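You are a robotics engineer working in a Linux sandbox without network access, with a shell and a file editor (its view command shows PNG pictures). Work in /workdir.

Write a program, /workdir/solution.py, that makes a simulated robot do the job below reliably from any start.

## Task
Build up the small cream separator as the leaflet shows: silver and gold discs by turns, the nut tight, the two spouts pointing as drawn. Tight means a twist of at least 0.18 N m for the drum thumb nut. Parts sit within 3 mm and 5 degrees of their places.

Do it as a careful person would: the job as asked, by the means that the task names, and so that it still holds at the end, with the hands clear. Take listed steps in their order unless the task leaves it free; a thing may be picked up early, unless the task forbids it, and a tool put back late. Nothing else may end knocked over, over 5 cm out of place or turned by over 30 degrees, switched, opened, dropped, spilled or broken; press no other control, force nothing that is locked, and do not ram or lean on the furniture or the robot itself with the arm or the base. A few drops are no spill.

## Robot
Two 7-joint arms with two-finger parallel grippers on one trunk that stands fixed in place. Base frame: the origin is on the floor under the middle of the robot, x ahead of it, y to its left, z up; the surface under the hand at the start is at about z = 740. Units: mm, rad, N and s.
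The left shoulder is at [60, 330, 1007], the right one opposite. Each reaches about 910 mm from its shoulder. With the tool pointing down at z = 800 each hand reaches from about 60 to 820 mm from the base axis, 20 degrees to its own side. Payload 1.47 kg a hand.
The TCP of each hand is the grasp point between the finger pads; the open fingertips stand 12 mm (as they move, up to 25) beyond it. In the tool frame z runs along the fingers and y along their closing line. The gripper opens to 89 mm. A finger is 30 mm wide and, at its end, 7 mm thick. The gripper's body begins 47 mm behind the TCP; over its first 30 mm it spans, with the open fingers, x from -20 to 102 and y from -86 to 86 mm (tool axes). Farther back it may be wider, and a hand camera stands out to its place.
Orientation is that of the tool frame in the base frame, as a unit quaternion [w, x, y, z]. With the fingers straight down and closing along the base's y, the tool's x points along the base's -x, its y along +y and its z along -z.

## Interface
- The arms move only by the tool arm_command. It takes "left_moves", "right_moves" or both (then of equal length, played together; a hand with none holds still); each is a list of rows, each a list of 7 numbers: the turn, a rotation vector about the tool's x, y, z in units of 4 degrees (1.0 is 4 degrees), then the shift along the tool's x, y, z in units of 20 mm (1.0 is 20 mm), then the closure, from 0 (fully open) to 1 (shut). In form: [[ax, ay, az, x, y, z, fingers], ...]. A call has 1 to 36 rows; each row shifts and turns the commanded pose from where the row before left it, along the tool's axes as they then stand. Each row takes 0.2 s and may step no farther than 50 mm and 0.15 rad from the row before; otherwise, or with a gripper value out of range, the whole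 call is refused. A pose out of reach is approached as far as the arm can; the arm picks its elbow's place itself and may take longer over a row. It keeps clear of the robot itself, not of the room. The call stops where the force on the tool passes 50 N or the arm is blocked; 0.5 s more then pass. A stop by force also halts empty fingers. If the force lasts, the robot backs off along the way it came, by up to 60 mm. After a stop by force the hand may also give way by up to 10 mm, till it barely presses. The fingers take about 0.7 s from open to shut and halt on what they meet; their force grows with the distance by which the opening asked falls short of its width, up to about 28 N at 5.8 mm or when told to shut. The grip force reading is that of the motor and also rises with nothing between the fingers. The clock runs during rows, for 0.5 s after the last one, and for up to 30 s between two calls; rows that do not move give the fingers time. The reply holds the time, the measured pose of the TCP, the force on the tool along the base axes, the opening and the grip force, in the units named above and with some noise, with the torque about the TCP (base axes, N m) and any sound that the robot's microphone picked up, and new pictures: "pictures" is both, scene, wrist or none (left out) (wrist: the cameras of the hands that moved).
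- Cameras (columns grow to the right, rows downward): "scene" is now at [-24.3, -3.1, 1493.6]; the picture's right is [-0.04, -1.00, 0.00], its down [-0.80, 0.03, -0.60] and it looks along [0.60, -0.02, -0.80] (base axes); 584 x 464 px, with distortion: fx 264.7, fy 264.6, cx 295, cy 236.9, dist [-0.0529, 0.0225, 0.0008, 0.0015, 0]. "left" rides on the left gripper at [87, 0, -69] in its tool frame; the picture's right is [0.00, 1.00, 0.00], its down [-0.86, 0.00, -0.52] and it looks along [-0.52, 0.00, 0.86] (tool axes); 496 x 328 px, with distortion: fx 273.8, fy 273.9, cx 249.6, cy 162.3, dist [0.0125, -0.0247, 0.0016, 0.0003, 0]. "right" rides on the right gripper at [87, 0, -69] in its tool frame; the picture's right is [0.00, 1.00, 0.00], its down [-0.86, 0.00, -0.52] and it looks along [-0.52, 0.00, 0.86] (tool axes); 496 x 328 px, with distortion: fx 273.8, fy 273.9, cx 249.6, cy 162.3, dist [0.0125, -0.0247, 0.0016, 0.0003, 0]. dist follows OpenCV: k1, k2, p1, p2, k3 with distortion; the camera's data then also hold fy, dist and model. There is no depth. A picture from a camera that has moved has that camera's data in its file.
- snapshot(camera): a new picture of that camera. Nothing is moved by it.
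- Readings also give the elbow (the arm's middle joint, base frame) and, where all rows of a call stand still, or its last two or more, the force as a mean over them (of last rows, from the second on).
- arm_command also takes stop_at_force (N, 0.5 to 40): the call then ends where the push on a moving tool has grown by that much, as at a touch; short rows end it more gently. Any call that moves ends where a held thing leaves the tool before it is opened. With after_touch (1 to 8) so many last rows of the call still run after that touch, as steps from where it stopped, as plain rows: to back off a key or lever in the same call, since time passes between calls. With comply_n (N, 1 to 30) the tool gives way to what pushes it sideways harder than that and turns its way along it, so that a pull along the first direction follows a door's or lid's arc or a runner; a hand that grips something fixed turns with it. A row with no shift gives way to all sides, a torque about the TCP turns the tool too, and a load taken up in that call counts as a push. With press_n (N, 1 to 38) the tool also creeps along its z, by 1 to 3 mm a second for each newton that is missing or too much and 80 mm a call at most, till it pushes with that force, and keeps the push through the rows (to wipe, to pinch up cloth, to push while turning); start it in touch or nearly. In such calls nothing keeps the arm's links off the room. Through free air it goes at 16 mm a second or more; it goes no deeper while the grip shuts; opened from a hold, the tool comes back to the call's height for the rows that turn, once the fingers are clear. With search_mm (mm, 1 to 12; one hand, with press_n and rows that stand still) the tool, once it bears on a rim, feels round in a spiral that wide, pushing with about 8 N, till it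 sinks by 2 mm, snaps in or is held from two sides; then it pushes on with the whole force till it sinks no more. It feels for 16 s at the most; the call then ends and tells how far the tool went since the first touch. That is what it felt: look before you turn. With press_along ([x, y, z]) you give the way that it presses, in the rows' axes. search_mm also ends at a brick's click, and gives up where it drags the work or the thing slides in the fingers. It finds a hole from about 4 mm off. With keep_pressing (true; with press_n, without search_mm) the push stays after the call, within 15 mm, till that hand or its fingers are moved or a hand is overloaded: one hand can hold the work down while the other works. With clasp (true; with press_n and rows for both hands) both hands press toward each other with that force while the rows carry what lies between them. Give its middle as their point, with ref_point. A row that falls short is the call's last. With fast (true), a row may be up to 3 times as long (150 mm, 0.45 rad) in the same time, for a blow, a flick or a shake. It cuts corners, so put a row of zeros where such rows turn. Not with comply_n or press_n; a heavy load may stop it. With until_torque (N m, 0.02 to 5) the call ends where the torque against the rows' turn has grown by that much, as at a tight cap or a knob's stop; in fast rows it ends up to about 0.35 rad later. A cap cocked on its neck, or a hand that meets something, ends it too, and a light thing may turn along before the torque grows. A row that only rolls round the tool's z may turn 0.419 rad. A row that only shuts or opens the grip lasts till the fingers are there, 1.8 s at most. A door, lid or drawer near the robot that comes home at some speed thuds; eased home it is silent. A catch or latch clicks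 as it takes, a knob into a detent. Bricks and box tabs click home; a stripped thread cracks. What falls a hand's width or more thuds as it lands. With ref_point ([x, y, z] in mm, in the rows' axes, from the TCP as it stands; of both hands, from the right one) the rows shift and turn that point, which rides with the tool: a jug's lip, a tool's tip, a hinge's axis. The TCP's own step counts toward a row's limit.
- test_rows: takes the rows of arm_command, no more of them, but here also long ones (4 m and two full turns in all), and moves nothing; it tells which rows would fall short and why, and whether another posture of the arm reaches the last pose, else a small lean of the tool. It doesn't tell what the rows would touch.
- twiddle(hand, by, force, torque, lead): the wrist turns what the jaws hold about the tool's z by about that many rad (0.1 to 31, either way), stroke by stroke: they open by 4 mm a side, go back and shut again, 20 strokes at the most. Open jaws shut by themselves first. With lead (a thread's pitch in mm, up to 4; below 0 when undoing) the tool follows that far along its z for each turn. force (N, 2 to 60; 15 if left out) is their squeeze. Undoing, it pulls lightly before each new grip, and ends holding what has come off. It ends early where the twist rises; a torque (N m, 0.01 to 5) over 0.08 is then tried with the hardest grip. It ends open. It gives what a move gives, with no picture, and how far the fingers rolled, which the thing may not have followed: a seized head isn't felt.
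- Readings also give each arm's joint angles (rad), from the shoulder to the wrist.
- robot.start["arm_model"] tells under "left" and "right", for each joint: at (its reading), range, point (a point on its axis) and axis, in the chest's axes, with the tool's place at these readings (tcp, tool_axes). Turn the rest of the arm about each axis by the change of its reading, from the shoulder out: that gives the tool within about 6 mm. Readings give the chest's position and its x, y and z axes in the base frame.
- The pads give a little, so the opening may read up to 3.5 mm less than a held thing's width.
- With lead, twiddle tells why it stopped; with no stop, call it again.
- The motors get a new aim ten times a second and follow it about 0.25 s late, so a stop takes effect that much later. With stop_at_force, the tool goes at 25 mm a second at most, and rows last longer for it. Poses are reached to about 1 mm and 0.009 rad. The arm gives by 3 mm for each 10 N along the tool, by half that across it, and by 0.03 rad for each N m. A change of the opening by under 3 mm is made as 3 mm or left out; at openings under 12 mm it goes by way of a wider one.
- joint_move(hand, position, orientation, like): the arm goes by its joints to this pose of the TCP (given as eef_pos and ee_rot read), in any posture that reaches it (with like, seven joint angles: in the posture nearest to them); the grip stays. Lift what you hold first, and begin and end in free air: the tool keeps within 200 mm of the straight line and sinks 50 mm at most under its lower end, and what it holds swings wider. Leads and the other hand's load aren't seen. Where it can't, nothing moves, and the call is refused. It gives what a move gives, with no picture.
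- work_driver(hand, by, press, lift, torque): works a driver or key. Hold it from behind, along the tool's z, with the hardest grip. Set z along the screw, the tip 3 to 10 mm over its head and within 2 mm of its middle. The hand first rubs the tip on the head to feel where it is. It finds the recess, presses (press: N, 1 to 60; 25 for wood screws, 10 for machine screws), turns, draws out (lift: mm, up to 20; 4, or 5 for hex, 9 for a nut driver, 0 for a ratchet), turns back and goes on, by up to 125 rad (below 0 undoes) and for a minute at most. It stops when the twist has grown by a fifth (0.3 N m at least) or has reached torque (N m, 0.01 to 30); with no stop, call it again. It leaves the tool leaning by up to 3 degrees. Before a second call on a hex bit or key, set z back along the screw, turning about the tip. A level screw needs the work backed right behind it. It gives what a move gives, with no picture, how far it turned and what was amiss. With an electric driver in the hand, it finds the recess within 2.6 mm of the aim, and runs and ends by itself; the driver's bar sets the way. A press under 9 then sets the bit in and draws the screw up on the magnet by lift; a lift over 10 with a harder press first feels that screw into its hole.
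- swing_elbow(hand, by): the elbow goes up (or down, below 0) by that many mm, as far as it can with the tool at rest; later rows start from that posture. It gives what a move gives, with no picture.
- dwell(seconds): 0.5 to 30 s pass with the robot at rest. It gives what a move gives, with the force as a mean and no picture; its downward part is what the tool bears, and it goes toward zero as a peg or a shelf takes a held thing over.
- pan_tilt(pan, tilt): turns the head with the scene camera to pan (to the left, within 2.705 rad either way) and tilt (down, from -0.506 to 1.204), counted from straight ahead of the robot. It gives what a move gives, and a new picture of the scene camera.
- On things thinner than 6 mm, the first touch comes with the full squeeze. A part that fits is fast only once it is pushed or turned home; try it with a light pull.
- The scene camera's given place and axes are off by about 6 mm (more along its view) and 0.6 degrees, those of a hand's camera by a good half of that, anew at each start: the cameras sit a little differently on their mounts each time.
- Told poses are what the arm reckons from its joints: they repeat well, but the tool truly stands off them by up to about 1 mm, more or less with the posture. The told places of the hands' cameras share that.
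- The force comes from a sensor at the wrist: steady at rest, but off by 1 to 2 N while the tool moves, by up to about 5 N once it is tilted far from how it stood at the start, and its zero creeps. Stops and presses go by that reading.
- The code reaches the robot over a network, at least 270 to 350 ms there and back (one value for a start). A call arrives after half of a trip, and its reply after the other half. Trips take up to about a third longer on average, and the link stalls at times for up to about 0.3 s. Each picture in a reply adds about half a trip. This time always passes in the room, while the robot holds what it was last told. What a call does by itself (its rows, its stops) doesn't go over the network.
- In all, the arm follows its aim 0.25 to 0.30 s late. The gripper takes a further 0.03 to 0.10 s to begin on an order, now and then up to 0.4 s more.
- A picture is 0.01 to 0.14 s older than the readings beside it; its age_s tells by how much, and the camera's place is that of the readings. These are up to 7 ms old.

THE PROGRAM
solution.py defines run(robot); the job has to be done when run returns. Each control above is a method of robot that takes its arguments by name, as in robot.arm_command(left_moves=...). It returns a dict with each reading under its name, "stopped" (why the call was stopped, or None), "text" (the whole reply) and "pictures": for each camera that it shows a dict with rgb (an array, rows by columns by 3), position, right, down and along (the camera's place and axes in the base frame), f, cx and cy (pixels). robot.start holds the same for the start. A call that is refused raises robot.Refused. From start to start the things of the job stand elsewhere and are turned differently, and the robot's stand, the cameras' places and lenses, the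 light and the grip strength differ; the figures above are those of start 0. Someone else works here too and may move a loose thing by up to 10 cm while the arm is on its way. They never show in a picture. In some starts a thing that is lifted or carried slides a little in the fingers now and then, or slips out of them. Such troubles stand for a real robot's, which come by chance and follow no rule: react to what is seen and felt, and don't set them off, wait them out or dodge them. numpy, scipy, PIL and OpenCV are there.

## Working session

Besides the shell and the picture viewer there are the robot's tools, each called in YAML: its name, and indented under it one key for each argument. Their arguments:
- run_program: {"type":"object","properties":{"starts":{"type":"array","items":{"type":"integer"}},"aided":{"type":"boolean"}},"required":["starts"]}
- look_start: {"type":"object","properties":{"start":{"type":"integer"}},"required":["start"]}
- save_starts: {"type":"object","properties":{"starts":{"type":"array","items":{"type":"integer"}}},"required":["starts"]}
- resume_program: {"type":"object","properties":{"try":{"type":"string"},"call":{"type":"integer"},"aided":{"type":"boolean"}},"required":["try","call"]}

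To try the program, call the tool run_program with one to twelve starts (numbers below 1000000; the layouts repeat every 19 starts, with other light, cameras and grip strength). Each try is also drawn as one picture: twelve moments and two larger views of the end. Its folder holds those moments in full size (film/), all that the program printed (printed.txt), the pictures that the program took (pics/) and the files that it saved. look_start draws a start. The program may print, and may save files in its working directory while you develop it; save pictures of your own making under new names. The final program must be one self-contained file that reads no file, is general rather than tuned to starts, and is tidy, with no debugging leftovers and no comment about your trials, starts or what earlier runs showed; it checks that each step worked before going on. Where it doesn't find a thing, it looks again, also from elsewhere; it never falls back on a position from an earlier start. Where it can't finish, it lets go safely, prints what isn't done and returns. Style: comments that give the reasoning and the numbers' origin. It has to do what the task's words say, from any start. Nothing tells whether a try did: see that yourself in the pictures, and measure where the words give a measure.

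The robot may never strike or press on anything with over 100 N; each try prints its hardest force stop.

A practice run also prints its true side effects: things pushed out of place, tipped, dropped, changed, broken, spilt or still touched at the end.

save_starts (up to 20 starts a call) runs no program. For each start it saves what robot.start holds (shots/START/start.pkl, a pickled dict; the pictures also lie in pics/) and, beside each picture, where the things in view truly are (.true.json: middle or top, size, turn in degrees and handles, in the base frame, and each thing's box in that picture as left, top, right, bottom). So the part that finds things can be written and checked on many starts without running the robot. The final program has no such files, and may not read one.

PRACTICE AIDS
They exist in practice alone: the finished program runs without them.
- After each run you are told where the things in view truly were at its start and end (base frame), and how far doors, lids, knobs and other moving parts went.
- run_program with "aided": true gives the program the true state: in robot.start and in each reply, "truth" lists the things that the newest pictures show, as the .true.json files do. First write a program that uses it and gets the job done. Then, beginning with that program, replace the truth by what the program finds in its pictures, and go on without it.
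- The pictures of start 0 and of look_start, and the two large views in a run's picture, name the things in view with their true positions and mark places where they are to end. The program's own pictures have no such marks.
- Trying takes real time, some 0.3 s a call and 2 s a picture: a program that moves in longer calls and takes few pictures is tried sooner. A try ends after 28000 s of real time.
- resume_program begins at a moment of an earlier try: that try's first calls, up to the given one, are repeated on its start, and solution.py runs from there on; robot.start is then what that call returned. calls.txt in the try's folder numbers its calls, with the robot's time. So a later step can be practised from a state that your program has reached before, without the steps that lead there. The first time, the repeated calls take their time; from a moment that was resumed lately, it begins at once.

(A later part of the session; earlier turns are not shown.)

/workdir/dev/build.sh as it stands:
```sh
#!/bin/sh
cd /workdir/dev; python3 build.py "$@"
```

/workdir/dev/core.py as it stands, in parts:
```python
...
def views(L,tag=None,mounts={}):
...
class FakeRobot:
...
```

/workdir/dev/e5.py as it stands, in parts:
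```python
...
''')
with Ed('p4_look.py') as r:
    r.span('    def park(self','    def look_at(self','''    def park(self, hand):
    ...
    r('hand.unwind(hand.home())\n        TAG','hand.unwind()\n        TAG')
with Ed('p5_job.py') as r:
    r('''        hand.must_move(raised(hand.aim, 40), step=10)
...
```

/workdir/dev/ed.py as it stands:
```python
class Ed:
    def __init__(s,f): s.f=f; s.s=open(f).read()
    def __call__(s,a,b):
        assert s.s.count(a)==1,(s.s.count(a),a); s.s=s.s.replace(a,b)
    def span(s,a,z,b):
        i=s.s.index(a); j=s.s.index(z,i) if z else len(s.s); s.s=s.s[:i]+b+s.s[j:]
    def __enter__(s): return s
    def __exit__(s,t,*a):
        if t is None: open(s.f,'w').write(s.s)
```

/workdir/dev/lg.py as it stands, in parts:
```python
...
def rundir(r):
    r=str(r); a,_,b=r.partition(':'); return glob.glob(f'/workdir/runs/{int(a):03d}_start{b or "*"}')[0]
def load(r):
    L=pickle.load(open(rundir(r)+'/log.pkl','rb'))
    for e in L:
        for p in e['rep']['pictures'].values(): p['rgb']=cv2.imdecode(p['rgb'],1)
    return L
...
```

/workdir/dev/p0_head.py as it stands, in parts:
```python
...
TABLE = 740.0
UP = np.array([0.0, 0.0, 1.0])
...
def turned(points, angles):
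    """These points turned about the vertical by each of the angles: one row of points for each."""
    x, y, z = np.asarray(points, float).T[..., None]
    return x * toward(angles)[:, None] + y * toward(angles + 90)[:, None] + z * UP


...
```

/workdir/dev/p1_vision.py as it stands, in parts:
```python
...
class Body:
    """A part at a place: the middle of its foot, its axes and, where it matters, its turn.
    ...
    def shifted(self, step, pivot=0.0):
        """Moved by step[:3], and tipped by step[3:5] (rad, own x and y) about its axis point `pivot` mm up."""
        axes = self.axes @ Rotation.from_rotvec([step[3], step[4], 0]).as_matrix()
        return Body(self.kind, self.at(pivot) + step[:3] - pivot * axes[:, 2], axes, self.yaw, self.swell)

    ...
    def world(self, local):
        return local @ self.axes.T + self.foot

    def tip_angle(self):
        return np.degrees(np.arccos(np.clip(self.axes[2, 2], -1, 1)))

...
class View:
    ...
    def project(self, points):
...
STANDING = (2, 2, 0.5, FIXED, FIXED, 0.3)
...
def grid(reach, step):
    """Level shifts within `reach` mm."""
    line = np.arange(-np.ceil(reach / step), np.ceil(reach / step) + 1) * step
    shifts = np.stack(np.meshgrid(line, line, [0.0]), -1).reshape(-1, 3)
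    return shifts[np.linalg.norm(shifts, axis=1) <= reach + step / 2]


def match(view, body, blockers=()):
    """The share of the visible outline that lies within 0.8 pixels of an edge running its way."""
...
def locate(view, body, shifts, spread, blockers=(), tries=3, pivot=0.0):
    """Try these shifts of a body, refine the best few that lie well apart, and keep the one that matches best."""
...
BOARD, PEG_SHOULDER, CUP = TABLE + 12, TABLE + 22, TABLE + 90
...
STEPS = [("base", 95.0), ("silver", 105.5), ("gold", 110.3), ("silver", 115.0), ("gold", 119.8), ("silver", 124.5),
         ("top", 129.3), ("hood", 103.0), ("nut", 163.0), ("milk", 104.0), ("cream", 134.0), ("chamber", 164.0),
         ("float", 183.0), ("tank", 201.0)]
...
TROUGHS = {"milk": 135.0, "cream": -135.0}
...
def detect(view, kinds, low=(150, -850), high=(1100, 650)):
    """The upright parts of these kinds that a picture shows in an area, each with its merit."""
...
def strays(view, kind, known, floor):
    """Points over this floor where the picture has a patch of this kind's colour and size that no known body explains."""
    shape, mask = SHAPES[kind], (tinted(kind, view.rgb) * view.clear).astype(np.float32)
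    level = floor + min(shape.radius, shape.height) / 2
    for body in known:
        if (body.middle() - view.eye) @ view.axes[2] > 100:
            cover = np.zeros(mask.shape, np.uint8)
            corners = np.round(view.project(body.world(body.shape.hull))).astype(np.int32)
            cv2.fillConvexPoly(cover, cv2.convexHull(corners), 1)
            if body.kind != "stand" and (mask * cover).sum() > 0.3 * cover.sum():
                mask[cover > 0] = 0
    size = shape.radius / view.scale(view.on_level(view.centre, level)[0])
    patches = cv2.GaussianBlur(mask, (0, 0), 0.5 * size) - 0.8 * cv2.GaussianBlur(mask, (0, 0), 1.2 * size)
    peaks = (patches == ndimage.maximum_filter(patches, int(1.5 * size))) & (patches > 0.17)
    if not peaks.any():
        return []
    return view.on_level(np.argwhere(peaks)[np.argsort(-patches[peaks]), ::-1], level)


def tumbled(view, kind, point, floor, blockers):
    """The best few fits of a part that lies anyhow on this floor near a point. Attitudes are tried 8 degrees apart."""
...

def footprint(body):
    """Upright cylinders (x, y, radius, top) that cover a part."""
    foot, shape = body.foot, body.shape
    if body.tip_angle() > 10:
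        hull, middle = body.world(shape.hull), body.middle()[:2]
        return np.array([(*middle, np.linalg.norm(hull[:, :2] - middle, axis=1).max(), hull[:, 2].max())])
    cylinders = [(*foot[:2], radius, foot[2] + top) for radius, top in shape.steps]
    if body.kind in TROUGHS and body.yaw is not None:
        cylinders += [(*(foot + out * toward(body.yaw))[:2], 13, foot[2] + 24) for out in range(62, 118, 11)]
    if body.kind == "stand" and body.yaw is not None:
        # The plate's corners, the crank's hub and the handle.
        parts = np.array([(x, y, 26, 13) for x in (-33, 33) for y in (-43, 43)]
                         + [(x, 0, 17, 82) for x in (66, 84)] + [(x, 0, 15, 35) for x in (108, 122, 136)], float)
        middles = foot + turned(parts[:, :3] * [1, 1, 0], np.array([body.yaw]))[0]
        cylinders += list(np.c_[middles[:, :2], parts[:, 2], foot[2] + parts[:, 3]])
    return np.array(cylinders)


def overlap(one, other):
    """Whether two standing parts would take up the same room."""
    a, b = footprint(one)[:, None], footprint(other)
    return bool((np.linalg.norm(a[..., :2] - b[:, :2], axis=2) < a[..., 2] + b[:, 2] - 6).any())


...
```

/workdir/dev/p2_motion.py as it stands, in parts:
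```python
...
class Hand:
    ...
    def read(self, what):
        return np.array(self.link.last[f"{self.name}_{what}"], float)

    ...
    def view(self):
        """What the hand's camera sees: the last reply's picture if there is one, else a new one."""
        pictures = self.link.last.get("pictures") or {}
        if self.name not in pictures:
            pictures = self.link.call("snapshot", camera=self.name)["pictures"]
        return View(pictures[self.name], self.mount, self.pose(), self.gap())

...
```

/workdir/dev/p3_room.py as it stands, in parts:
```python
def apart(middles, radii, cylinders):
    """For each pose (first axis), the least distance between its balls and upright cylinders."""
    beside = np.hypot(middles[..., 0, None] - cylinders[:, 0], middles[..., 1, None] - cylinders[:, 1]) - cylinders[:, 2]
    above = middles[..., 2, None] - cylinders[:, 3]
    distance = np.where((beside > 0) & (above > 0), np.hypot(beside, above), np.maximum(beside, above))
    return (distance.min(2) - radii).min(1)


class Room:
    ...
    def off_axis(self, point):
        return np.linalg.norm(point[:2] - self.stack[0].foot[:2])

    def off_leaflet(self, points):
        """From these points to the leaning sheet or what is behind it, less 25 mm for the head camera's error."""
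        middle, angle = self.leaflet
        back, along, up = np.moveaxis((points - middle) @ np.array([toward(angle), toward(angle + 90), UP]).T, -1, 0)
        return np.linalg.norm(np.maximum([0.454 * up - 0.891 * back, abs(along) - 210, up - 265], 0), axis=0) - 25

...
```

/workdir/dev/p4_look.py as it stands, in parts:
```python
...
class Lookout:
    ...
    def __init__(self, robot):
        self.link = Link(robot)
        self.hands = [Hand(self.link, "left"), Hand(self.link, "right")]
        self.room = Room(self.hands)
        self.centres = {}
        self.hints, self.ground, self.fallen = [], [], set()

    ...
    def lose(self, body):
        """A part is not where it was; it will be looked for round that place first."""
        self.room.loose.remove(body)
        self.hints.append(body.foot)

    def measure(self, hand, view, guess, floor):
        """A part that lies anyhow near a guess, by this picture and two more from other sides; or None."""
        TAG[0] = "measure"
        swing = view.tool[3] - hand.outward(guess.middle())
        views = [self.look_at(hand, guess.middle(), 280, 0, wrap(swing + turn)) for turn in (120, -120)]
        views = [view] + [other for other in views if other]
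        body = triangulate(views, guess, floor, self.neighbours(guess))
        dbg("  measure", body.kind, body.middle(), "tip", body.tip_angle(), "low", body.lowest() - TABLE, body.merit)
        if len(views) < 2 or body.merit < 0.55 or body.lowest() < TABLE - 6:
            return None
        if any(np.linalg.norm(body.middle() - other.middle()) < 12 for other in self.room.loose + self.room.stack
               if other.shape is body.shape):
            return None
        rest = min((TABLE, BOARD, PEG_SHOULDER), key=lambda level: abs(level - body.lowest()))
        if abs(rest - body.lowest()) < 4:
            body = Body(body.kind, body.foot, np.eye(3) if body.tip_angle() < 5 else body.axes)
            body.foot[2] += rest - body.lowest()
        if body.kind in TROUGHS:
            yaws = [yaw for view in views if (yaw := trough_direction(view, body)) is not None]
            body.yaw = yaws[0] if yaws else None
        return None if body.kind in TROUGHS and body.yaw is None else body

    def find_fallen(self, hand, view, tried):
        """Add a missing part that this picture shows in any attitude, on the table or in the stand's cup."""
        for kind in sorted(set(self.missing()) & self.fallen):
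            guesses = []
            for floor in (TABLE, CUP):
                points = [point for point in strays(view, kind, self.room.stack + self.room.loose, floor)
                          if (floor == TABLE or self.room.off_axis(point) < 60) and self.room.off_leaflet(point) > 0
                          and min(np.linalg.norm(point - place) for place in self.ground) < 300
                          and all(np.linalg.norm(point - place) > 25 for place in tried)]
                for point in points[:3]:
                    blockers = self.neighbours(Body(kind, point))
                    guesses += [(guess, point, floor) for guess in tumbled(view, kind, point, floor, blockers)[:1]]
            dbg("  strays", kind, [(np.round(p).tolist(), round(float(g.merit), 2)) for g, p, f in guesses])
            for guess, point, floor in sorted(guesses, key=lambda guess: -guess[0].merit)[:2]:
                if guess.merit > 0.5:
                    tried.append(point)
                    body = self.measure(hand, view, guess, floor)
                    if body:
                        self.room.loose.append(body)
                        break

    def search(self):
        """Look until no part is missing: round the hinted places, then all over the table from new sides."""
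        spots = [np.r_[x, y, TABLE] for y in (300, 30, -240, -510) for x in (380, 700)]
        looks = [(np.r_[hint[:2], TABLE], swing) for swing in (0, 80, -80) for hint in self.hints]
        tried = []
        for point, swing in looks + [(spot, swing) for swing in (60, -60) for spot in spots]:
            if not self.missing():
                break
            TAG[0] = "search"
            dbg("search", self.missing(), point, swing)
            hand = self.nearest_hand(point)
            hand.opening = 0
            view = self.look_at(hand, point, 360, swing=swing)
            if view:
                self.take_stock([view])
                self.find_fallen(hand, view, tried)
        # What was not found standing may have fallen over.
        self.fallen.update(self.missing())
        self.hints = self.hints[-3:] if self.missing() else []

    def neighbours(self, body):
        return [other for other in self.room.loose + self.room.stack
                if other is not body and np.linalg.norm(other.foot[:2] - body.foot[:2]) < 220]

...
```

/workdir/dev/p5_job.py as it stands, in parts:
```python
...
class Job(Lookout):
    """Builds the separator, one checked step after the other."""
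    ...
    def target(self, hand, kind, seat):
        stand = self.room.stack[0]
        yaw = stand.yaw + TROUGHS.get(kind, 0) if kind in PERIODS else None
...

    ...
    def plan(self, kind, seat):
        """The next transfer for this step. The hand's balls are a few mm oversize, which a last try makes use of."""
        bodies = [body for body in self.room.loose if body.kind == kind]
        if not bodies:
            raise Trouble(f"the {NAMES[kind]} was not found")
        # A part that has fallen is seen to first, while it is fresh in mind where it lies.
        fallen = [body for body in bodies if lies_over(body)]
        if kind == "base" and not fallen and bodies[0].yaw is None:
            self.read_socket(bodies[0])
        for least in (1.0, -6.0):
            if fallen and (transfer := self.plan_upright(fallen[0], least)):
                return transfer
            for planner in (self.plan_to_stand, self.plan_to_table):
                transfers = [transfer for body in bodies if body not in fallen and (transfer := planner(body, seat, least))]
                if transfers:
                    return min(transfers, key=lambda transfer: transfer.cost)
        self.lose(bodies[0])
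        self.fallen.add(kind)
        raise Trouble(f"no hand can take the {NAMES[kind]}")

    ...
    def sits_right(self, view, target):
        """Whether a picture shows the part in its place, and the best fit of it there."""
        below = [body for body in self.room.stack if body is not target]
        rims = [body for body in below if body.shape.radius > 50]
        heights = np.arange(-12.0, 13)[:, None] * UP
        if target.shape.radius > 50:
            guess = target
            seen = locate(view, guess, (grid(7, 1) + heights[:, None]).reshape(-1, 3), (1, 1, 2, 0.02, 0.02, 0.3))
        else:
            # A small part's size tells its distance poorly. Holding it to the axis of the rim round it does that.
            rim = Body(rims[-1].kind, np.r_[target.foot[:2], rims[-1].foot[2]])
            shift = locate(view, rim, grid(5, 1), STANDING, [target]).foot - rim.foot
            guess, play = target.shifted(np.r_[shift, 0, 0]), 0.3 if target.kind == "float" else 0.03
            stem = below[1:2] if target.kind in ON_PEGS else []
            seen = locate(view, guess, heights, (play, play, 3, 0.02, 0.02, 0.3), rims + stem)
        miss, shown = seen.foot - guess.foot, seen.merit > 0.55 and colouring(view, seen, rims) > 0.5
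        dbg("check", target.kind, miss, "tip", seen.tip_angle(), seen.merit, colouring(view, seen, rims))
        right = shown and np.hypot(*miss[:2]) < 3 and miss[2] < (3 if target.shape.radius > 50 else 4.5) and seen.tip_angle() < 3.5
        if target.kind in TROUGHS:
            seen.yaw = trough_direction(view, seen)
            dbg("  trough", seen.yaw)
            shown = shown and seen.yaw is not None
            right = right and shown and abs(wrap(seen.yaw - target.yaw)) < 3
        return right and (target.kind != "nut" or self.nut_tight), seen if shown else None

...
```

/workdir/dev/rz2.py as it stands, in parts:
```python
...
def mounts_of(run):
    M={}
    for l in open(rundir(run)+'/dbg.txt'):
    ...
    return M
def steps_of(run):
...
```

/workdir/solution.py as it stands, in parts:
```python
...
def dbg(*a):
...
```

```bash
cd /workdir/dev; cat > ck2.py <<'E'
from rz2 import *
import copy
def only(kind,i,foot):
    b=Body(kind,foot); b.shape=copy.copy(b.shape); b.shape.circles=[b.shape.circles[i]]; b.shape.lower=[]; return b
for run in [f'14:{s}' for s in range(19,31)]+['26:29','26:20','26:27','26:30','26:24']:
    L=load(run); M=mounts_of(run); S=steps_of(run)
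    cen={m[1]:np.array(m[2].split(),float) for l in open(rundir(run)+'/dbg.txt') for m in [re.match(r'\[\d+\] cal (\w+) \d+ \[.*?\] \[.*?\] \[(.*?)\]',l)] if m}
    ck=[(int(m[1]),m[2],float(m[3])) for l in open(rundir(run)+'/dbg.txt') for m in [re.match(r'\[(\d+)\] check (\w+) \[.*?\] tip \S+ (\S+)',l)] if m]
    V={v.n:v for v in views(L,'check',M)}; o=[]
    for n,k,m in [c for c in ck if c[1]=='base' and c[2]>.55][-1:]+[c for c in ck if c[1]=='silver'][:1]:
        v=V[n]; c=cen[v.cam]; st=Body('stand',c); base=Body('base',c+95*UP); t=Body('silver',c+105.5*UP)
        shift=locate(v,st,grid(5,1),STANDING,[t]).foot-c; g=t.shifted(np.r_[shift,0,0]); H=np.arange(-12.,13)[:,None]*UP
        seen=locate(v,g,H,(.03,.03,3,.02,.02,.3),[st,base])
        b=locate(v,base.shifted(np.r_[shift,0,0]),H,(.03,.03,3,.02,.02,.3),[st])
        rim=only('silver',0,seen.foot); rim.axes=seen.axes; rim.swell=seen.swell
        o.append(f"{k}: disc {seen.merit:.2f} dz {seen.foot[2]-g.foot[2]:5.1f} rim {match(v,rim,[st,base]):.2f} base {b.merit:.2f} {match(v,base.shifted(np.r_[shift,0,0]),[st]):.2f}")
    print(run,' | '.join(o))
E
python3 ck2.py
```

```text
14:19 base: disc 0.43 dz   6.8 rim 0.49 base 0.96 0.95 | silver: disc 0.58 dz   2.4 rim 0.62 base 0.49 0.33
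14:20 base: disc 0.68 dz  -3.4 rim 0.35 base 0.90 0.74 | silver: disc 0.91 dz  -0.2 rim 0.91 base 0.54 0.44
14:21 base: disc 0.35 dz  11.2 rim 0.48 base 0.91 0.65 | silver: disc 0.82 dz   1.2 rim 0.86 base 0.50 0.31
14:22 base: disc 0.27 dz   8.5 rim 0.44 base 0.86 0.71 | silver: disc 0.85 dz   1.0 rim 0.85 base 0.53 0.41
14:23 base: disc 0.35 dz   8.7 rim 0.44 base 1.00 0.90 | silver: disc 0.76 dz   0.9 rim 0.45 base 0.39 0.30
14:24 base: disc 0.30 dz   8.7 rim 0.40 base 0.87 0.74 | silver: disc 0.71 dz  -0.1 rim 0.56 base 0.50 0.41
14:25 base: disc 0.33 dz   7.0 rim 0.40 base 0.85 0.75 | silver: disc 0.70 dz   0.8 rim 0.45 base 0.51 0.47
14:26 base: disc 0.41 dz   9.3 rim 0.42 base 0.86 0.80 | silver: disc 0.94 dz   0.1 rim 0.95 base 0.55 0.51
14:27 base: disc 0.39 dz   8.7 rim 0.47 base 0.94 0.91 | silver: disc 0.94 dz  -0.2 rim 0.85 base 0.59 0.56
14:28 base: disc 0.42 dz   5.6 rim 0.50 base 0.98 0.98 | silver: disc 0.94 dz  -1.1 rim 0.84 base 0.60 0.61
14:29 base: disc 0.46 dz   6.7 rim 0.57 base 0.97 0.97 | silver: disc 0.94 dz  -1.0 rim 0.92 base 0.60 0.57
14:30 base: disc 0.43 dz   7.1 rim 0.54 base 0.93 0.85 | silver: disc 0.89 dz  -0.0 rim 0.87 base 0.59 0.61
26:29 base: disc 0.48 dz   9.8 rim 0.49 base 0.95 0.88 | silver: disc 0.65 dz  -4.0 rim 0.08 base 0.98 0.65
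26:20 base: disc 0.66 dz  -4.3 rim 0.20 base 0.88 0.87 | silver: disc 0.81 dz   0.4 rim 0.67 base 0.53 0.53
26:27 base: disc 0.28 dz  10.1 rim 0.35 base 0.84 0.85 | silver: disc 0.93 dz  -0.4 rim 0.84 base 0.64 0.60
26:30 base: disc 0.36 dz   7.2 rim 0.50 base 0.93 0.93 | silver: disc 0.92 dz   1.0 rim 0.91 base 0.55 0.35
26:24 base: disc 0.32 dz   8.7 rim 0.41 base 0.91 0.74 | silver: disc 0.94 dz   0.1 rim 0.95 base 0.51 0.42
```

```bash
cd /workdir/dev; cat > e6.py <<'E'
from ed import Ed
with Ed('p1_vision.py') as r:
    r.span('''    for body in known:
        if (body.middle() - view.eye)''','    size = shape.radius / view.scale','''    hulls = [body.world(body.shape.hull) for body in known if body.kind != "stand"]
    for x, y, radius, top in (cylinder for body in known for cylinder in appendages(body)):
        hulls.append(turned([(radius, 0, top), (radius, 0, top - 20)], np.arange(0, 360, 30.0)).reshape(-1, 3) + [x, y, 0])
    explained = np.zeros(mask.shape, bool)
    for hull in hulls:
        if ((hull - view.eye) @ view.axes[2]).min() > 60:
            cover = np.zeros(mask.shape, np.uint8)
            cv2.fillConvexPoly(cover, cv2.convexHull(np.round(view.project(hull)).astype(np.int32)), 1)
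            if (mask * cover).sum() > 0.3 * cover.sum():
                explained |= cover > 0
    mask[explained] = 0
''')
    r.span('def footprint(body)','def overlap(one','''def appendages(body):
    """Upright cylinders (x, y, radius, top) over a spout's trough, or over the stand's plate corners, hub and handle."""
    if body.yaw is None or body.kind == "base":
        return np.zeros((0, 4))
    parts = [(x, y, 26, 13) for x in (-33, 33) for y in (-43, 43)]
    parts += [(x, 0, 17, 82) for x in (66, 84)] + [(x, 0, 15, 35) for x in (108, 122, 136)]
    parts = np.array([(x, 0, 13, 24) for x in range(62, 118, 11)] if body.kind in TROUGHS else parts, float)
    middles = body.foot + turned(parts[:, :3] * [1, 1, 0], np.array([body.yaw]))[0]
    return np.c_[middles[:, :2], parts[:, 2], body.foot[2] + parts[:, 3]]


def footprint(body):
    """Upright cylinders (x, y, radius, top) that cover a part."""
    foot, shape = body.foot, body.shape
    if body.tip_angle() > 10:
        hull, middle = body.world(shape.hull), body.middle()[:2]
        return np.array([(*middle, np.linalg.norm(hull[:, :2] - middle, axis=1).max(), hull[:, 2].max())])
    return np.vstack([[(*foot[:2], radius, foot[2] + top) for radius, top in shape.steps], appendages(body)])


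''')
with Ed('p4_look.py') as r:
    r('''        rest = min((TABLE, BOARD''','''        if any(apart(body.middle()[None, None], 0, appendages(other)) < -2 for other in self.room.loose + self.room.stack
               if len(appendages(other))):
            return None
        rest = min((TABLE, BOARD''')
    r.span('''            guesses = []
            for floor in (TABLE, CUP)''','''            dbg("  strays"''','''            known = self.room.stack + self.room.loose
            guesses = [(body, body.middle(), TABLE) for body in detect(view, [kind])
                       if not any(overlap(body, other) for other in known)]
            for floor in (TABLE, CUP):
                points = [point for point in strays(view, kind, known, floor)
                          if (floor == TABLE or self.room.off_axis(point) < 60) and self.may_lie_at(point, tried)]
                for point in points[:3]:
                    blockers = self.neighbours(Body(kind, point))
                    guesses += [(guess, point, floor) for guess in tumbled(view, kind, point, floor, blockers)[:1]]
''')
    r('''                if guess.merit > 0.5:
''','''                if guess.merit > 0.5 and self.may_lie_at(point, tried):
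''')
    r('''    def find_fallen(self''','''    def may_lie_at(self, point, tried):
        return (self.room.off_leaflet(point) > 0 and min(np.linalg.norm(point - place) for place in self.ground) < 300
                and all(np.linalg.norm((point - place)[:2]) > 25 for place in tried))

    def find_fallen(self''')
    r('''        tried = []
''','''        tried, self.doubted = self.doubted, []
''')
    r('self.hints, self.ground, self.fallen = [], [], set()','self.hints, self.ground, self.doubted, self.fallen = [], [], [], set()')
with Ed('p5_job.py') as r:
    r('''        self.lose(bodies[0])
        self.fallen.add(kind)
''','''        # It may be no such part at all, so the next search passes it over.
        self.lose(bodies[0])
        self.fallen.add(kind)
        self.doubted = [bodies[0].middle()]
''')
    r('''        dbg("check", target.kind''','''        if target.kind == "silver" and len(below) == 2:
            # The bare drum base has a silver cone of its own, so that has to match worse than the disc does.
            bare = Body("base", np.r_[guess.foot[:2], below[1].foot[2]])
            shown = shown and locate(view, bare, heights, (play, play, 3, 0.02, 0.02, 0.3), rims).merit < max(seen.merit, 0.7)
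        dbg("check", target.kind''')
E
python3 e6.py; cat > ck3.py <<'E'
from rz2 import *
for run in [f'14:{s}' for s in range(19,31)]:
    L=load(run); M=mounts_of(run); job=Job(FakeRobot(int(run[3:]))); job.nut_tight=True
    T=open(rundir(run)+'/dbg.txt').read()
    cen={m[1]:np.array(m[2].split(),float) for m in re.finditer(r'\[\d+\] cal (\w+) \d+ \[.*?\] \[.*?\] \[(.*?)\]',T)}
    yaw=float(re.search(r'crank (\S+)',T)[1])
    ck=[(int(m[1]),m[2],float(m[3])) for m in re.finditer(r'\[(\d+)\] check (\w+) \[.*?\] tip \S+ (\S+)',T)]
    V={v.n:v for v in views(L,'check',M)}; o=[]; k=0
    for n,kind,m in ck:
        if k>=len(STEPS) or kind!=STEPS[k][0]: continue
        v=V[n]; job.room.stack=[Body('stand',cen[v.cam],yaw=yaw)]
        job.room.stack+=[job.target(None,*s) for s in STEPS[:k]]
        right,seen=job.sits_right(v,job.target(None,*STEPS[k]))
        if not right: o.append(f'({kind} no)'); continue
        job.room.stack.append(job.target(None,*STEPS[k])); k+=1
        if k<len(STEPS):
            right,seen=job.sits_right(v,job.target(None,*STEPS[k]))
            if seen: o.append(f'FALSE {STEPS[k][0]} {right} {seen.merit:.2f}')
    print(run,k,o)
E
python3 ck3.py; sed -n 40,70p core.py
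```

```text
check base [-0.  -0.  -0.7] tip 0.2 1.0 1.0
check silver [-0.   0.   6.8] tip 0.3 0.4 1.0
check silver [-0.  -0.   2.4] tip 1.4 0.6 1.0
check gold [-0.  -0.  -2.5] tip 1.5 0.6 0.0
check gold [-0.  -0.  -0.6] tip 0.8 0.9 0.8
check silver [-0.  -0.  -5.4] tip 0.8 0.9 0.1
check silver [-0. -0.  2.] tip 0.8 0.9 1.0
check gold [-0.  -0.  -3.3] tip 0.8 0.9 0.0
check gold [ 0.   0.  -1.5] tip 0.6 0.9 0.8
check silver [ 0.   0.  -6.2] tip 0.6 0.9 0.1
check silver [0.  0.  1.7] tip 0.6 0.9 1.0
check top [ 0.   0.  -2.2] tip 0.6 0.4 0.0
check top [-0.  -0.   1.8] tip 0.4 0.9 0.9
check hood [ 0.  -0.  -4.7] tip 0.6 0.4 0.2
check hood [-0.   0.   1.3] tip 0.4 0.9 1.0
check nut [ 0.  -0.  -5.8] tip 0.3 0.5 0.0
check nut [-0.  -0.  -0.7] tip 0.5 0.9 1.0
check milk [-5.8 -1.2  7.1] tip 0.5 0.3 0.1
  trough None
check milk [0.6 0.1 0.1] tip 0.1 1.0 1.0
  trough 134.0
check cream [ -2.1   2.5 -12.6] tip 0.6 0.5 0.1
  trough None
check cream [ 0.2 -0.3  0.4] tip 0.2 1.0 1.0
  trough -135.8
check chamber [ -3.4  -4.2 -12. ] tip 0.4 0.5 0.1
check chamber [-1.1  0.6  0.3] tip 0.1 1.0 1.0
check float [-0.   0.   2.9] tip 0.2 0.4 0.0
check float [ 0.3 -0.4 -2.4] tip 1.3 0.8 1.0
check tank [-2.1 -5.1  5.8] tip 0.0 0.4 0.0
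check tank [-0.7  0.1  0.1] tip 0.5 0.9 1.0
14:19 14 []
check base [-0.   0.   1.3] tip 0.3 0.9 0.9
check silver [-0.   0.  -3.4] tip 0.3 0.7 1.0
check silver [ 0.   0.  -0.2] tip 0.2 0.9 1.0
check gold [ 0.   0.  -5.1] tip 0.2 0.9 0.0
check gold [ 0.   0.  -0.3] tip 0.7 0.9 0.9
check silver [ 0.  0. -5.] tip 0.7 0.9 0.1
check silver [ 0.  -0.   0.1] tip 0.4 0.9 1.0
check gold [ 0.  -0.  -4.7] tip 0.4 0.9 0.0
check gold [ 0.  -0.   1.3] tip 0.3 0.9 0.9
check silver [ 0.  -0.  -2.8] tip 0.1 0.9 0.1
check silver [-0.   0.   2.5] tip 0.2 0.9 1.0
check top [-0.   0.  -2.3] tip 0.5 0.6 0.0
check top [-0.  -0.   0.7] tip 0.4 0.9 0.9
check hood [ 0.  -0.   3.5] tip 0.2 0.3 0.2
check hood [ 0.  -0.   1.1] tip 0.6 0.9 1.0
check nut [-0.   0.  -4.9] tip 0.2 0.4 0.0
check nut [-0.   0.   0.4] tip 0.1 0.9 1.0
check milk [-5.9 -0.9  5.8] tip 0.2 0.4 0.1
  trough None
check milk [-1.6  0.9  0.2] tip 0.2 0.9 1.0
  trough 136.5
check cream [-2.1  2.4 -6.1] tip 0.4 0.5 0.0
  trough None
check cream [-0.9 -1.7  0.2] tip 0.1 1.0 1.0
  trough None
check cream [-1.1 -2.  -0. ] tip 0.1 1.0 1.0
  trough -133.5
check chamber [ -4.9  -5.3 -11.8] tip 0.1 0.5 0.0
check chamber [-1.5  0.2  0.5] tip 0.1 0.9 1.0
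check float [ 0.   0.1 -7.8] tip 0.7 0.4 0.0
check float [ 0.1 -0.1 -1.2] tip 0.5 0.5 1.0
check float [0.5 0.1 2.1] tip 0.7 0.8 1.0
check tank [ 3.7  0.6 -5. ] tip 0.4 0.3 0.1
check tank [-0.6 -0.   0.2] tip 0.4 0.8 1.0
14:20 14 ['(cream no)', '(float no)']
check base [-0.   0.   1.4] tip 0.2 0.9 1.0
check silver [ 0.   0.  11.2] tip 0.2 0.4 1.0
check silver [-0.   0.   1.2] tip 0.4 0.8 1.0
check gold [-0.   0.  -3.7] tip 0.4 0.9 0.0
check gold [-0.   0.  -0.6] tip 1.2 0.9 0.8
check silver [-0.   0.  -5.2] tip 1.2 0.9 0.1
check silver [-0.   0.  -0.5] tip 1.3 0.5 1.0
check silver [-0.   0.  -1.4] tip 0.1 0.9 1.0
check gold [-0.   0.  -6.2] tip 0.1 0.9 0.0
check gold [-0.   0.   2.4] tip 0.2 0.9 0.9
check silver [-0.   0.  -2.4] tip 0.3 0.9 0.1
check silver [-0.   0.   2.6] tip 0.3 0.8 1.0
check top [-0.   0.  -1.4] tip 0.5 0.6 0.0
check top [-0.   0.   2.7] tip 0.4 0.9 0.9
check hood [ 0.  -0.  -5.8] tip 0.2 0.4 0.2
check hood [0.  0.  0.7] tip 0.1 0.9 1.0
check nut [-0.   0.  -3.6] tip 0.3 0.5 0.0
check nut [-0.   0.  -0.4] tip 0.7 0.9 1.0
check milk [-7.4 -2.1 -2.7] tip 0.1 0.4 0.2
  trough None
check milk [-1.2  0.5  0.4] tip 0.1 1.0 1.0
  trough 135.8
check cream [ -6.1   4.1 -12.4] tip 0.3 0.4 0.0
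  trough None
check cream [-1.2  0.6  0.2] tip 0.0 1.0 1.0
  trough None
check cream [-1.3  0.4  0.6] tip 0.2 1.0 1.0
  trough -134.8
check chamber [ -4.9  -3.1 -11.9] tip 0.1 0.5 0.1
check chamber [0.8 0.1 0.8] tip 0.1 1.0 1.0
check float [-0.   0.  -6.9] tip 0.4 0.4 0.0
check float [-0.   0.2  0.5] tip 0.5 1.0 0.9
check tank [-0.2 -1.   3.8] tip 0.0 0.3 0.0
check tank [-0.3  0.4  0.1] tip 0.2 0.9 1.0
14:21 14 ['(silver no)', '(cream no)']
check base [ 0.  -0.   1.3] tip 0.6 0.9 0.9
check silver [-0.  -0.   8.5] tip 0.4 0.3 1.0
check silver [-0.  0.  1.] tip 0.4 0.9 1.0
check gold [-0.   0.  -3.8] tip 0.4 0.8 0.0
check gold [-0.   0.  -0.5] tip 0.6 0.9 0.7
check silver [-0.   0.  -5.4] tip 0.5 0.9 0.1
check silver [-0.   0.  -0.2] tip 0.5 0.9 1.0
check gold [-0.  0. -5.] tip 0.5 0.9 0.0
check gold [-0.  -0.   2.4] tip 0.1 0.8 0.8
check silver [-0.  -0.  -3.3] tip 0.4 0.8 0.2
check silver [ 0.  -0.   0.8] tip 0.4 0.9 1.0
check top [ 0. -0. -4.] tip 0.2 0.4 0.0
check top [-0.  -0.   2.3] tip 0.5 0.8 0.9
check hood [-0.  -0.  -4.4] tip 0.1 0.4 0.2
check hood [-0.   0.   2.3] tip 0.3 0.8 1.0
check nut [-0.   0.  -6.7] tip 0.2 0.4 0.0
check nut [ 0.  -0.  -0.9] tip 1.1 0.8 1.0
check milk [-7.  -2.1  2. ] tip 0.4 0.3 0.1
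  trough None
check milk [0.3 1.4 1.1] tip 0.1 0.9 1.0
  trough 136.2
check cream [-1.1  2.  -9.8] tip 0.3 0.3 0.0
  trough None
check cream [-0.8  1.2  0.2] tip 0.4 0.9 1.0
  trough None
check cream [-1.   0.9  0.7] tip 0.1 0.9 1.0
  trough -135.5
check chamber [ -4.7  -3.  -11.1] tip 0.1 0.5 0.1
check chamber [-0.7  0.6  0.4] tip 0.2 0.9 1.0
check float [0.  0.1 2.5] tip 0.1 0.3 0.0
check float [-0.1  0.3 -2.6] tip 0.8 0.5 1.0
14:22 12 ['(cream no)', '(float no)']
check base [-0. -0.  9.] tip 0.2 0.2 0.2
check base [-0.   0.  11.7] tip 0.3 0.3 0.2
check base [-0.  -0.   6.7] tip 0.2 0.2 0.2
check base [-0.   0.   0.2] tip 0.5 1.0 1.0
check silver [-0.  -0.   8.7] tip 0.4 0.4 1.0
check silver [-0.   0.   0.9] tip 1.8 0.8 1.0
check gold [-0.   0.  -3.9] tip 1.8 0.8 0.0
check gold [-0.   0.   0.8] tip 0.8 0.9 0.8
check silver [-0.   0.  -3.9] tip 0.7 0.9 0.1
check silver [-0.   0.   1.8] tip 1.2 0.9 1.0
check gold [-0.   0.  -2.9] tip 1.2 0.9 0.0
check gold [ 0.  -0.   1.8] tip 0.8 0.9 0.8
check silver [ 0.  -0.  -2.8] tip 0.8 0.9 0.1
check silver [-0.   0.   1.9] tip 1.8 0.8 1.0
check top [-0.   0.  -1.7] tip 0.2 0.4 0.0
check top [-0.   0.   1.8] tip 0.4 0.8 0.9
check hood [-0.  -0.  -4.2] tip 0.1 0.5 0.2
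check hood [0.  0.  2.2] tip 0.3 0.9 1.0
check nut [ 0.  -0.  -4.4] tip 0.1 0.4 0.0
check nut [ 0.   0.  -0.1] tip 0.4 1.0 1.0
check milk [-7.1  2.1  4.8] tip 0.1 0.3 0.2
  trough None
check milk [-0.9  1.7  1.1] tip 0.2 0.9 1.0
  trough 132.8
check cream [ -2.9   3.8 -12.2] tip 0.5 0.4 0.0
  trough 121.0
check cream [-0.3  0.3  0.5] tip 0.2 1.0 1.0
  trough 125.0
check cream [-0.2  0.1  0.8] tip 0.2 1.0 1.0
  trough -135.8
check chamber [ -3.9  -3.8 -12. ] tip 0.1 0.5 0.1
check chamber [ 0.4 -1.5  0.7] tip 0.1 1.0 1.0
check float [ 0.  0. -6.] tip 0.6 0.4 0.0
check float [-0.1  0.4 -2.5] tip 1.2 0.6 1.0
check tank [ 1.1 -0.   7.8] tip 0.1 0.3 0.1
check tank [-0.5  0.8  0.8] tip 0.2 1.0 1.0
14:23 14 ['(base no)', '(base no)', '(base no)', '(cream no)']
check base [-0.   0.   1.3] tip 0.2 0.9 0.9
check silver [-0.  -0.   8.7] tip 0.5 0.3 1.0
check silver [-0.   0.  -0.1] tip 1.0 0.7 0.9
check gold [-0.   0.  -4.9] tip 1.0 0.7 0.0
check gold [ 0.  -0.   1.8] tip 0.9 0.9 0.7
check silver [ 0.  -0.  -3.5] tip 0.8 0.8 0.1
check silver [-0.   0.   2.8] tip 0.2 0.9 0.9
check gold [-0.   0.  -2.1] tip 0.2 0.9 0.0
check gold [ 0.  -0.   1.6] tip 0.1 1.0 0.8
check silver [ 0.  -0.  -3.1] tip 0.1 1.0 0.1
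check silver [ 0.  -0.   0.5] tip 1.2 0.6 1.0
check top [ 0.  -0.  -2.6] tip 0.3 0.4 0.0
check top [ 0. -0.  3.] tip 0.3 0.8 0.8
check hood [ 0.  -0.  -3.5] tip 0.3 0.4 0.2
check hood [0.  0.  1.4] tip 0.3 0.9 1.0
check nut [-0.   0.  -3.4] tip 0.2 0.5 0.0
check nut [-0.   0.  -0.3] tip 0.8 0.9 1.0
check milk [-6.9 -0.9  1.7] tip 0.2 0.3 0.0
  trough None
check milk [ 0.5 -0.8  0.4] tip 0.4 0.9 1.0
  trough 134.8
check cream [-0.9  0.9 -9.5] tip 0.6 0.4 0.0
  trough None
check cream [-1.7 -0.2  0.7] tip 0.5 0.9 1.0
  trough None
check cream [-1.7  0.3  1. ] tip 0.2 1.0 1.0
  trough -135.2
check chamber [ -2.2  -1.2 -10.9] tip 0.3 0.3 0.1
check chamber [1.2 0.7 0.6] tip 0.1 0.9 1.0
check float [-0.   0.  -7.1] tip 0.1 0.3 0.0
check float [-0.  -0.   1.5] tip 0.6 1.0 1.0
check tank [ 2.  -0.9  7.8] tip 0.1 0.3 0.1
check tank [-0.7  0.1  0.5] tip 0.3 0.9 1.0
14:24 14 ['(cream no)']
check base [-0.   0.  -1.1] tip 0.2 0.9 1.0
check silver [-0. -0.  7.] tip 0.3 0.3 1.0
check silver [-0.   0.   0.8] tip 1.5 0.7 1.0
check gold [-0.   0.  -4.4] tip 1.5 0.6 0.0
check gold [-0.   0.   0.8] tip 0.9 0.8 0.8
check silver [-0.   0.  -2.9] tip 1.0 0.7 0.1
check silver [-0.   0.   1.3] tip 0.4 0.9 1.0
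check gold [-0.   0.  -3.5] tip 0.4 0.9 0.0
check gold [-0.   0.   0.8] tip 1.2 0.7 0.8
check silver [-0.   0.  -4.1] tip 1.3 0.8 0.1
check silver [ 0.  -0.   2.4] tip 0.5 0.9 1.0
check top [ 0.  -0.  -2.2] tip 0.6 0.5 0.0
check top [-0.   0.  -0.2] tip 0.7 0.7 0.9
check hood [ 0.  -0.   6.9] tip 0.3 0.3 0.1
check hood [ 0.  -0.   2.5] tip 0.5 0.8 1.0
check nut [-0.  -0.  -1.1] tip 0.1 0.4 0.0
check nut [ 0.  -0.  -0.5] tip 0.9 0.8 1.0
check milk [-7.   0.   5.8] tip 0.3 0.4 0.2
  trough None
check milk [-1.5 -0.  -0.1] tip 0.2 0.9 1.0
  trough 136.5
check cream [ -5.    0.2 -11.7] tip 0.2 0.4 0.0
  trough None
check cream [-0.2 -1.6 -0.1] tip 0.4 0.9 1.0
  trough None
check cream [ 0.4 -1.5  0.2] tip 0.3 0.9 1.0
  trough None
check cream [-0.  -1.2  0.7] tip 0.3 0.9 1.0
  trough -136.2
check chamber [ -4.7  -5.3 -10.2] tip 0.1 0.5 0.1
check chamber [-0.8  1.3  0.3] tip 0.2 0.9 1.0
check float [-0.  -0.   2.9] tip 0.3 0.5 0.0
check float [ 0.  -0.3  2.3] tip 0.4 0.9 0.9
check tank [ 5.  -5.  -8.1] tip 0.1 0.2 0.0
check tank [-1.6 -0.6  0.5] tip 0.4 0.8 1.0
14:25 14 ['(cream no)', '(cream no)']
check base [-0.   0.  -1.1] tip 0.2 0.9 1.0
check silver [ 0.  -0.   9.3] tip 0.3 0.4 1.0
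check silver [-0.   0.   0.1] tip 0.2 0.9 0.9
check gold [-0.   0.  -4.7] tip 0.2 0.9 0.0
check gold [ 0.  0. -2.] tip 0.1 0.9 0.8
check silver [ 0.   0.  -6.7] tip 0.1 0.9 0.1
check silver [ 0.  -0.  -1.5] tip 0.2 0.9 1.0
check gold [ 0.  -0.  -6.4] tip 0.2 0.8 0.0
check gold [ 0.   0.  -1.4] tip 0.2 0.9 0.8
check silver [ 0.   0.  -6.2] tip 0.2 0.9 0.1
check silver [0.  0.  3.1] tip 0.5 0.5 1.0
check silver [-0.   0.  -2.5] tip 1.2 0.7 1.0
check top [-0.  0. -6.] tip 0.0 0.5 0.0
check top [ 0.   0.  -2.4] tip 0.4 0.8 0.9
check hood [ -0.    0.  -11.1] tip 0.4 0.5 0.2
check hood [ -0.    0.  -12.8] tip 0.8 0.4 0.2
check hood [ 0.  -0.   7.6] tip 0.3 0.5 0.1
check hood [-0.   0.  -7.8] tip 0.1 0.4 0.2
check hood [ 0.  -0.   0.6] tip 1.1 0.8 1.0
check nut [-0.   0.  -8.2] tip 0.3 0.5 0.0
check nut [ 0.  -0.  -0.7] tip 0.8 1.0 1.0
check milk [-7.1 -1.9  2.9] tip 0.4 0.4 0.1
  trough -79.0
check milk [-2.  -0.3 -0.5] tip 0.2 0.9 1.0
  trough 136.8
check cream [-2.8  1.9 -8.8] tip 0.7 0.5 0.0
  trough None
check cream [-0.3  0.  -1. ] tip 0.2 1.0 1.0
  trough None
check cream [-0.6  0.8  0.1] tip 0.2 1.0 1.0
  trough -133.8
check chamber [ -2.3  -1.1 -11.2] tip 0.7 0.3 0.0
check chamber [-0.  -0.3 -0.1] tip 0.0 1.0 1.0
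check float [-0.  -0.   7.3] tip 0.1 0.4 0.0
check float [-0.1  0.5 -2.1] tip 1.0 1.0 1.0
check tank [ 3.8 -1.1 -0.1] tip 0.1 0.3 0.0
check tank [-0.6 -0.  -0.4] tip 0.4 0.9 1.0
14:26 14 ['(silver no)', '(hood no)', '(hood no)', '(hood no)', '(cream no)']
check base [-0.   0.   0.3] tip 0.6 0.9 1.0
check silver [-0.   0.   8.7] tip 0.2 0.4 1.0
check silver [ 0.  -0.  -0.2] tip 0.3 0.9 0.9
check gold [ 0. -0. -5.] tip 0.3 0.9 0.0
check gold [-0.  -0.   0.2] tip 0.2 0.9 0.8
check silver [-0.  -0.  -4.5] tip 0.2 0.9 0.1
check silver [ 0.  -0.   1.3] tip 0.9 0.9 1.0
check gold [ 0.  -0.  -3.5] tip 0.9 0.9 0.0
check gold [-0.   0.   0.6] tip 1.1 0.9 0.9
check silver [-0.   0.  -3.9] tip 1.0 0.9 0.1
check silver [-0.  0. -0.] tip 1.3 0.9 1.0
check top [-0.   0.  -9.2] tip 0.4 0.4 0.0
check top [ 0.  -0.   0.5] tip 0.3 0.9 0.9
check hood [ 0.   0.  -4.9] tip 0.4 0.4 0.2
check hood [-0.   0.  -5.1] tip 0.1 0.4 0.2
check hood [-0.   0.  -5.4] tip 0.2 0.4 0.2
check hood [ 0.  -0.   4.8] tip 0.4 0.3 0.2
14:27 7 ['(hood no)', '(hood no)', '(hood no)']
check base [-0.   0.  -0.6] tip 0.2 1.0 1.0
check silver [-0.  -0.   5.6] tip 0.1 0.4 1.0
check silver [ 0.  -0.  -1.1] tip 0.7 0.9 1.0
check gold [ 0.  -0.  -5.9] tip 0.7 0.9 0.0
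check gold [ 0.  -0.  -0.8] tip 0.9 0.9 0.8
check silver [ 0.  -0.  -5.4] tip 0.9 0.9 0.1
check silver [ 0.  -0.  -0.6] tip 0.2 1.0 1.0
check gold [ 0.  -0.  -5.4] tip 0.2 1.0 0.0
check gold [ 0.   0.  -0.2] tip 0.9 0.7 0.8
check silver [ 0.   0.  -5.3] tip 0.9 0.7 0.2
check silver [-0.   0.  -0.2] tip 1.8 0.7 1.0
check top [ 0.   0.  -8.1] tip 0.1 0.4 0.0
check top [0.  0.  1.1] tip 0.6 0.8 0.9
check hood [ 0.  -0.  -5.2] tip 0.3 0.4 0.2
check hood [-0.   0.   1.3] tip 0.2 0.9 1.0
check nut [ 0.  -0.  -1.8] tip 0.1 0.3 0.0
check nut [ 0.  -0.   0.7] tip 0.8 0.9 1.0
check milk [-1.9  5.3 11.6] tip 0.3 0.4 0.1
  trough None
check milk [-1.   1.6  0.4] tip 0.2 0.9 1.0
  trough 136.5
check cream [-3.4  2.4 -9.8] tip 0.7 0.4 0.0
  trough None
check cream [-1.7 -0.3  0.4] tip 0.2 1.0 1.0
  trough None
check cream [-1.6 -0.2  0.3] tip 0.2 1.0 1.0
  trough -134.0
check chamber [ -1.    0.9 -11.9] tip 0.3 0.4 0.1
check chamber [-0.8  0.3  0.9] tip 0.0 1.0 0.9
check float [ 0.   0.  -7.5] tip 0.6 0.3 0.0
check float [-0.   0.4 -2.4] tip 0.7 0.9 1.0
check tank [  5.8  -2.1 -12. ] tip 0.1 0.3 0.1
check tank [0.2 0.6 0.9] tip 0.5 0.9 1.0
14:28 14 ['(cream no)']
check base [ 0.  -0.  -0.5] tip 0.2 1.0 1.0
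check silver [-0.  -0.   6.7] tip 0.4 0.5 1.0
check silver [-0. -0. -1.] tip 0.3 0.9 0.9
check gold [-0.  -0.  -5.8] tip 0.3 0.9 0.0
check gold [-0.  -0.  -0.6] tip 0.0 0.9 0.8
check silver [-0.  -0.  -5.3] tip 0.0 0.9 0.1
check silver [ 0.   0.  -0.9] tip 0.6 1.0 1.0
check gold [ 0.   0.  -5.8] tip 0.6 1.0 0.0
check gold [ 0.   0.  -0.5] tip 0.2 0.9 0.8
check silver [ 0.   0.  -5.2] tip 0.2 0.9 0.1
check silver [ 0.   0.  -0.2] tip 0.4 1.0 1.0
check top [ 0.   0.  -4.9] tip 0.3 0.6 0.0
check top [ 0.   0.  -0.5] tip 0.2 0.9 0.9
check hood [ 0.   0.  -9.2] tip 0.2 0.4 0.2
check hood [-0.  -0.  -7.4] tip 0.2 0.4 0.2
check hood [-0.   0.  -4.3] tip 0.2 0.5 0.2
check hood [ -0.   -0.  -12.6] tip 0.7 0.4 0.2
check hood [ 0.  -0.   0.6] tip 0.8 0.9 1.0
check nut [ 0.  -0.  -8.4] tip 0.1 0.4 0.0
check nut [-0.   0.   1.1] tip 0.9 0.8 1.0
check milk [-7.1 -2.6 -7.1] tip 0.7 0.4 0.1
  trough None
check milk [-1.1 -0.3  0.5] tip 0.1 0.9 1.0
  trough 134.2
check cream [-1.7  1.9 -6.2] tip 0.8 0.4 0.0
  trough None
check cream [-0.6 -0.2  0.2] tip 0.1 1.0 1.0
  trough None
check cream [-0.2 -0.4  0.3] tip 0.3 1.0 1.0
  trough -134.8
check chamber [ -4.   -3.7 -12.4] tip 0.3 0.5 0.1
check chamber [0.6 1.3 0.6] tip 0.1 1.0 1.0
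check float [ 0.   0.  -7.1] tip 0.2 0.4 0.0
check float [-0.   0.2 -1.7] tip 0.3 0.9 1.0
check tank [-1.9 -3.2 -6.1] tip 0.2 0.3 0.2
check tank [-0.2 -0.1  0.1] tip 0.4 0.9 1.0
14:29 14 ['(hood no)', '(hood no)', '(hood no)', '(cream no)']
check base [ 0.  -0.  -0.1] tip 0.5 0.9 1.0
check silver [-0.  -0.   7.1] tip 0.5 0.4 1.0
check silver [-0.  0. -0.] tip 0.4 0.9 1.0
check gold [-0.   0.  -4.9] tip 0.4 0.9 0.0
check gold [0.  0.  1.1] tip 0.4 0.9 0.8
check silver [ 0.   0.  -3.7] tip 0.4 0.9 0.1
check silver [-0.   0.   1.5] tip 0.4 0.9 1.0
check gold [-0.   0.  -3.3] tip 0.4 0.9 0.0
check gold [-0.   0.   1.9] tip 0.5 0.7 0.8
check silver [-0.   0.  -2.9] tip 0.5 0.7 0.1
check silver [-0.  -0.   1.7] tip 1.0 0.8 1.0
check top [-0.  -0.  -1.8] tip 0.9 0.5 0.0
check top [-0.  -0.   0.2] tip 1.2 0.6 0.9
check hood [0.  0.  5.2] tip 0.5 0.4 0.2
check hood [-0.  -0.  -4.9] tip 0.1 0.4 0.2
check hood [ 0.   0.  -7.4] tip 0.1 0.4 0.3
check hood [-0.  -0.  -7.7] tip 0.3 0.4 0.2
14:30 7 ['(hood no)', '(hood no)', '(hood no)']
    return out
TAG=[""]
def dbg(*a): print(*[np.round(v,1) if isinstance(v,(np.ndarray,float,np.floating)) else v for v in a])
STAND[8]=(600,-100)
class FakeRobot:
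    Refused=KeyError
    def __init__(s,n): s.start=pickle.load(open(f'/workdir/shots/{n%19}/start.pkl','rb'))
```

```bash
cd /workdir/dev; sed -i 's/^def dbg(\*a): print(/def dbg(*a):\n    if os.environ.get("V"): print(/' core.py; cat > e7.py <<'E'
from ed import Ed
with Ed('p5_job.py') as r:
    r('''        for swing in (0, 80, -80):
            self.room.stack.append(target)''','''        # The fingers hide a trough from some sides.
        for swing in (0, 80, -80, 120, -120, 40, -40) if kind in TROUGHS else (0, 80, -80):
            self.room.stack.append(target)''')
E
python3 e7.py; ./build.sh
```

```text
(no output)
```

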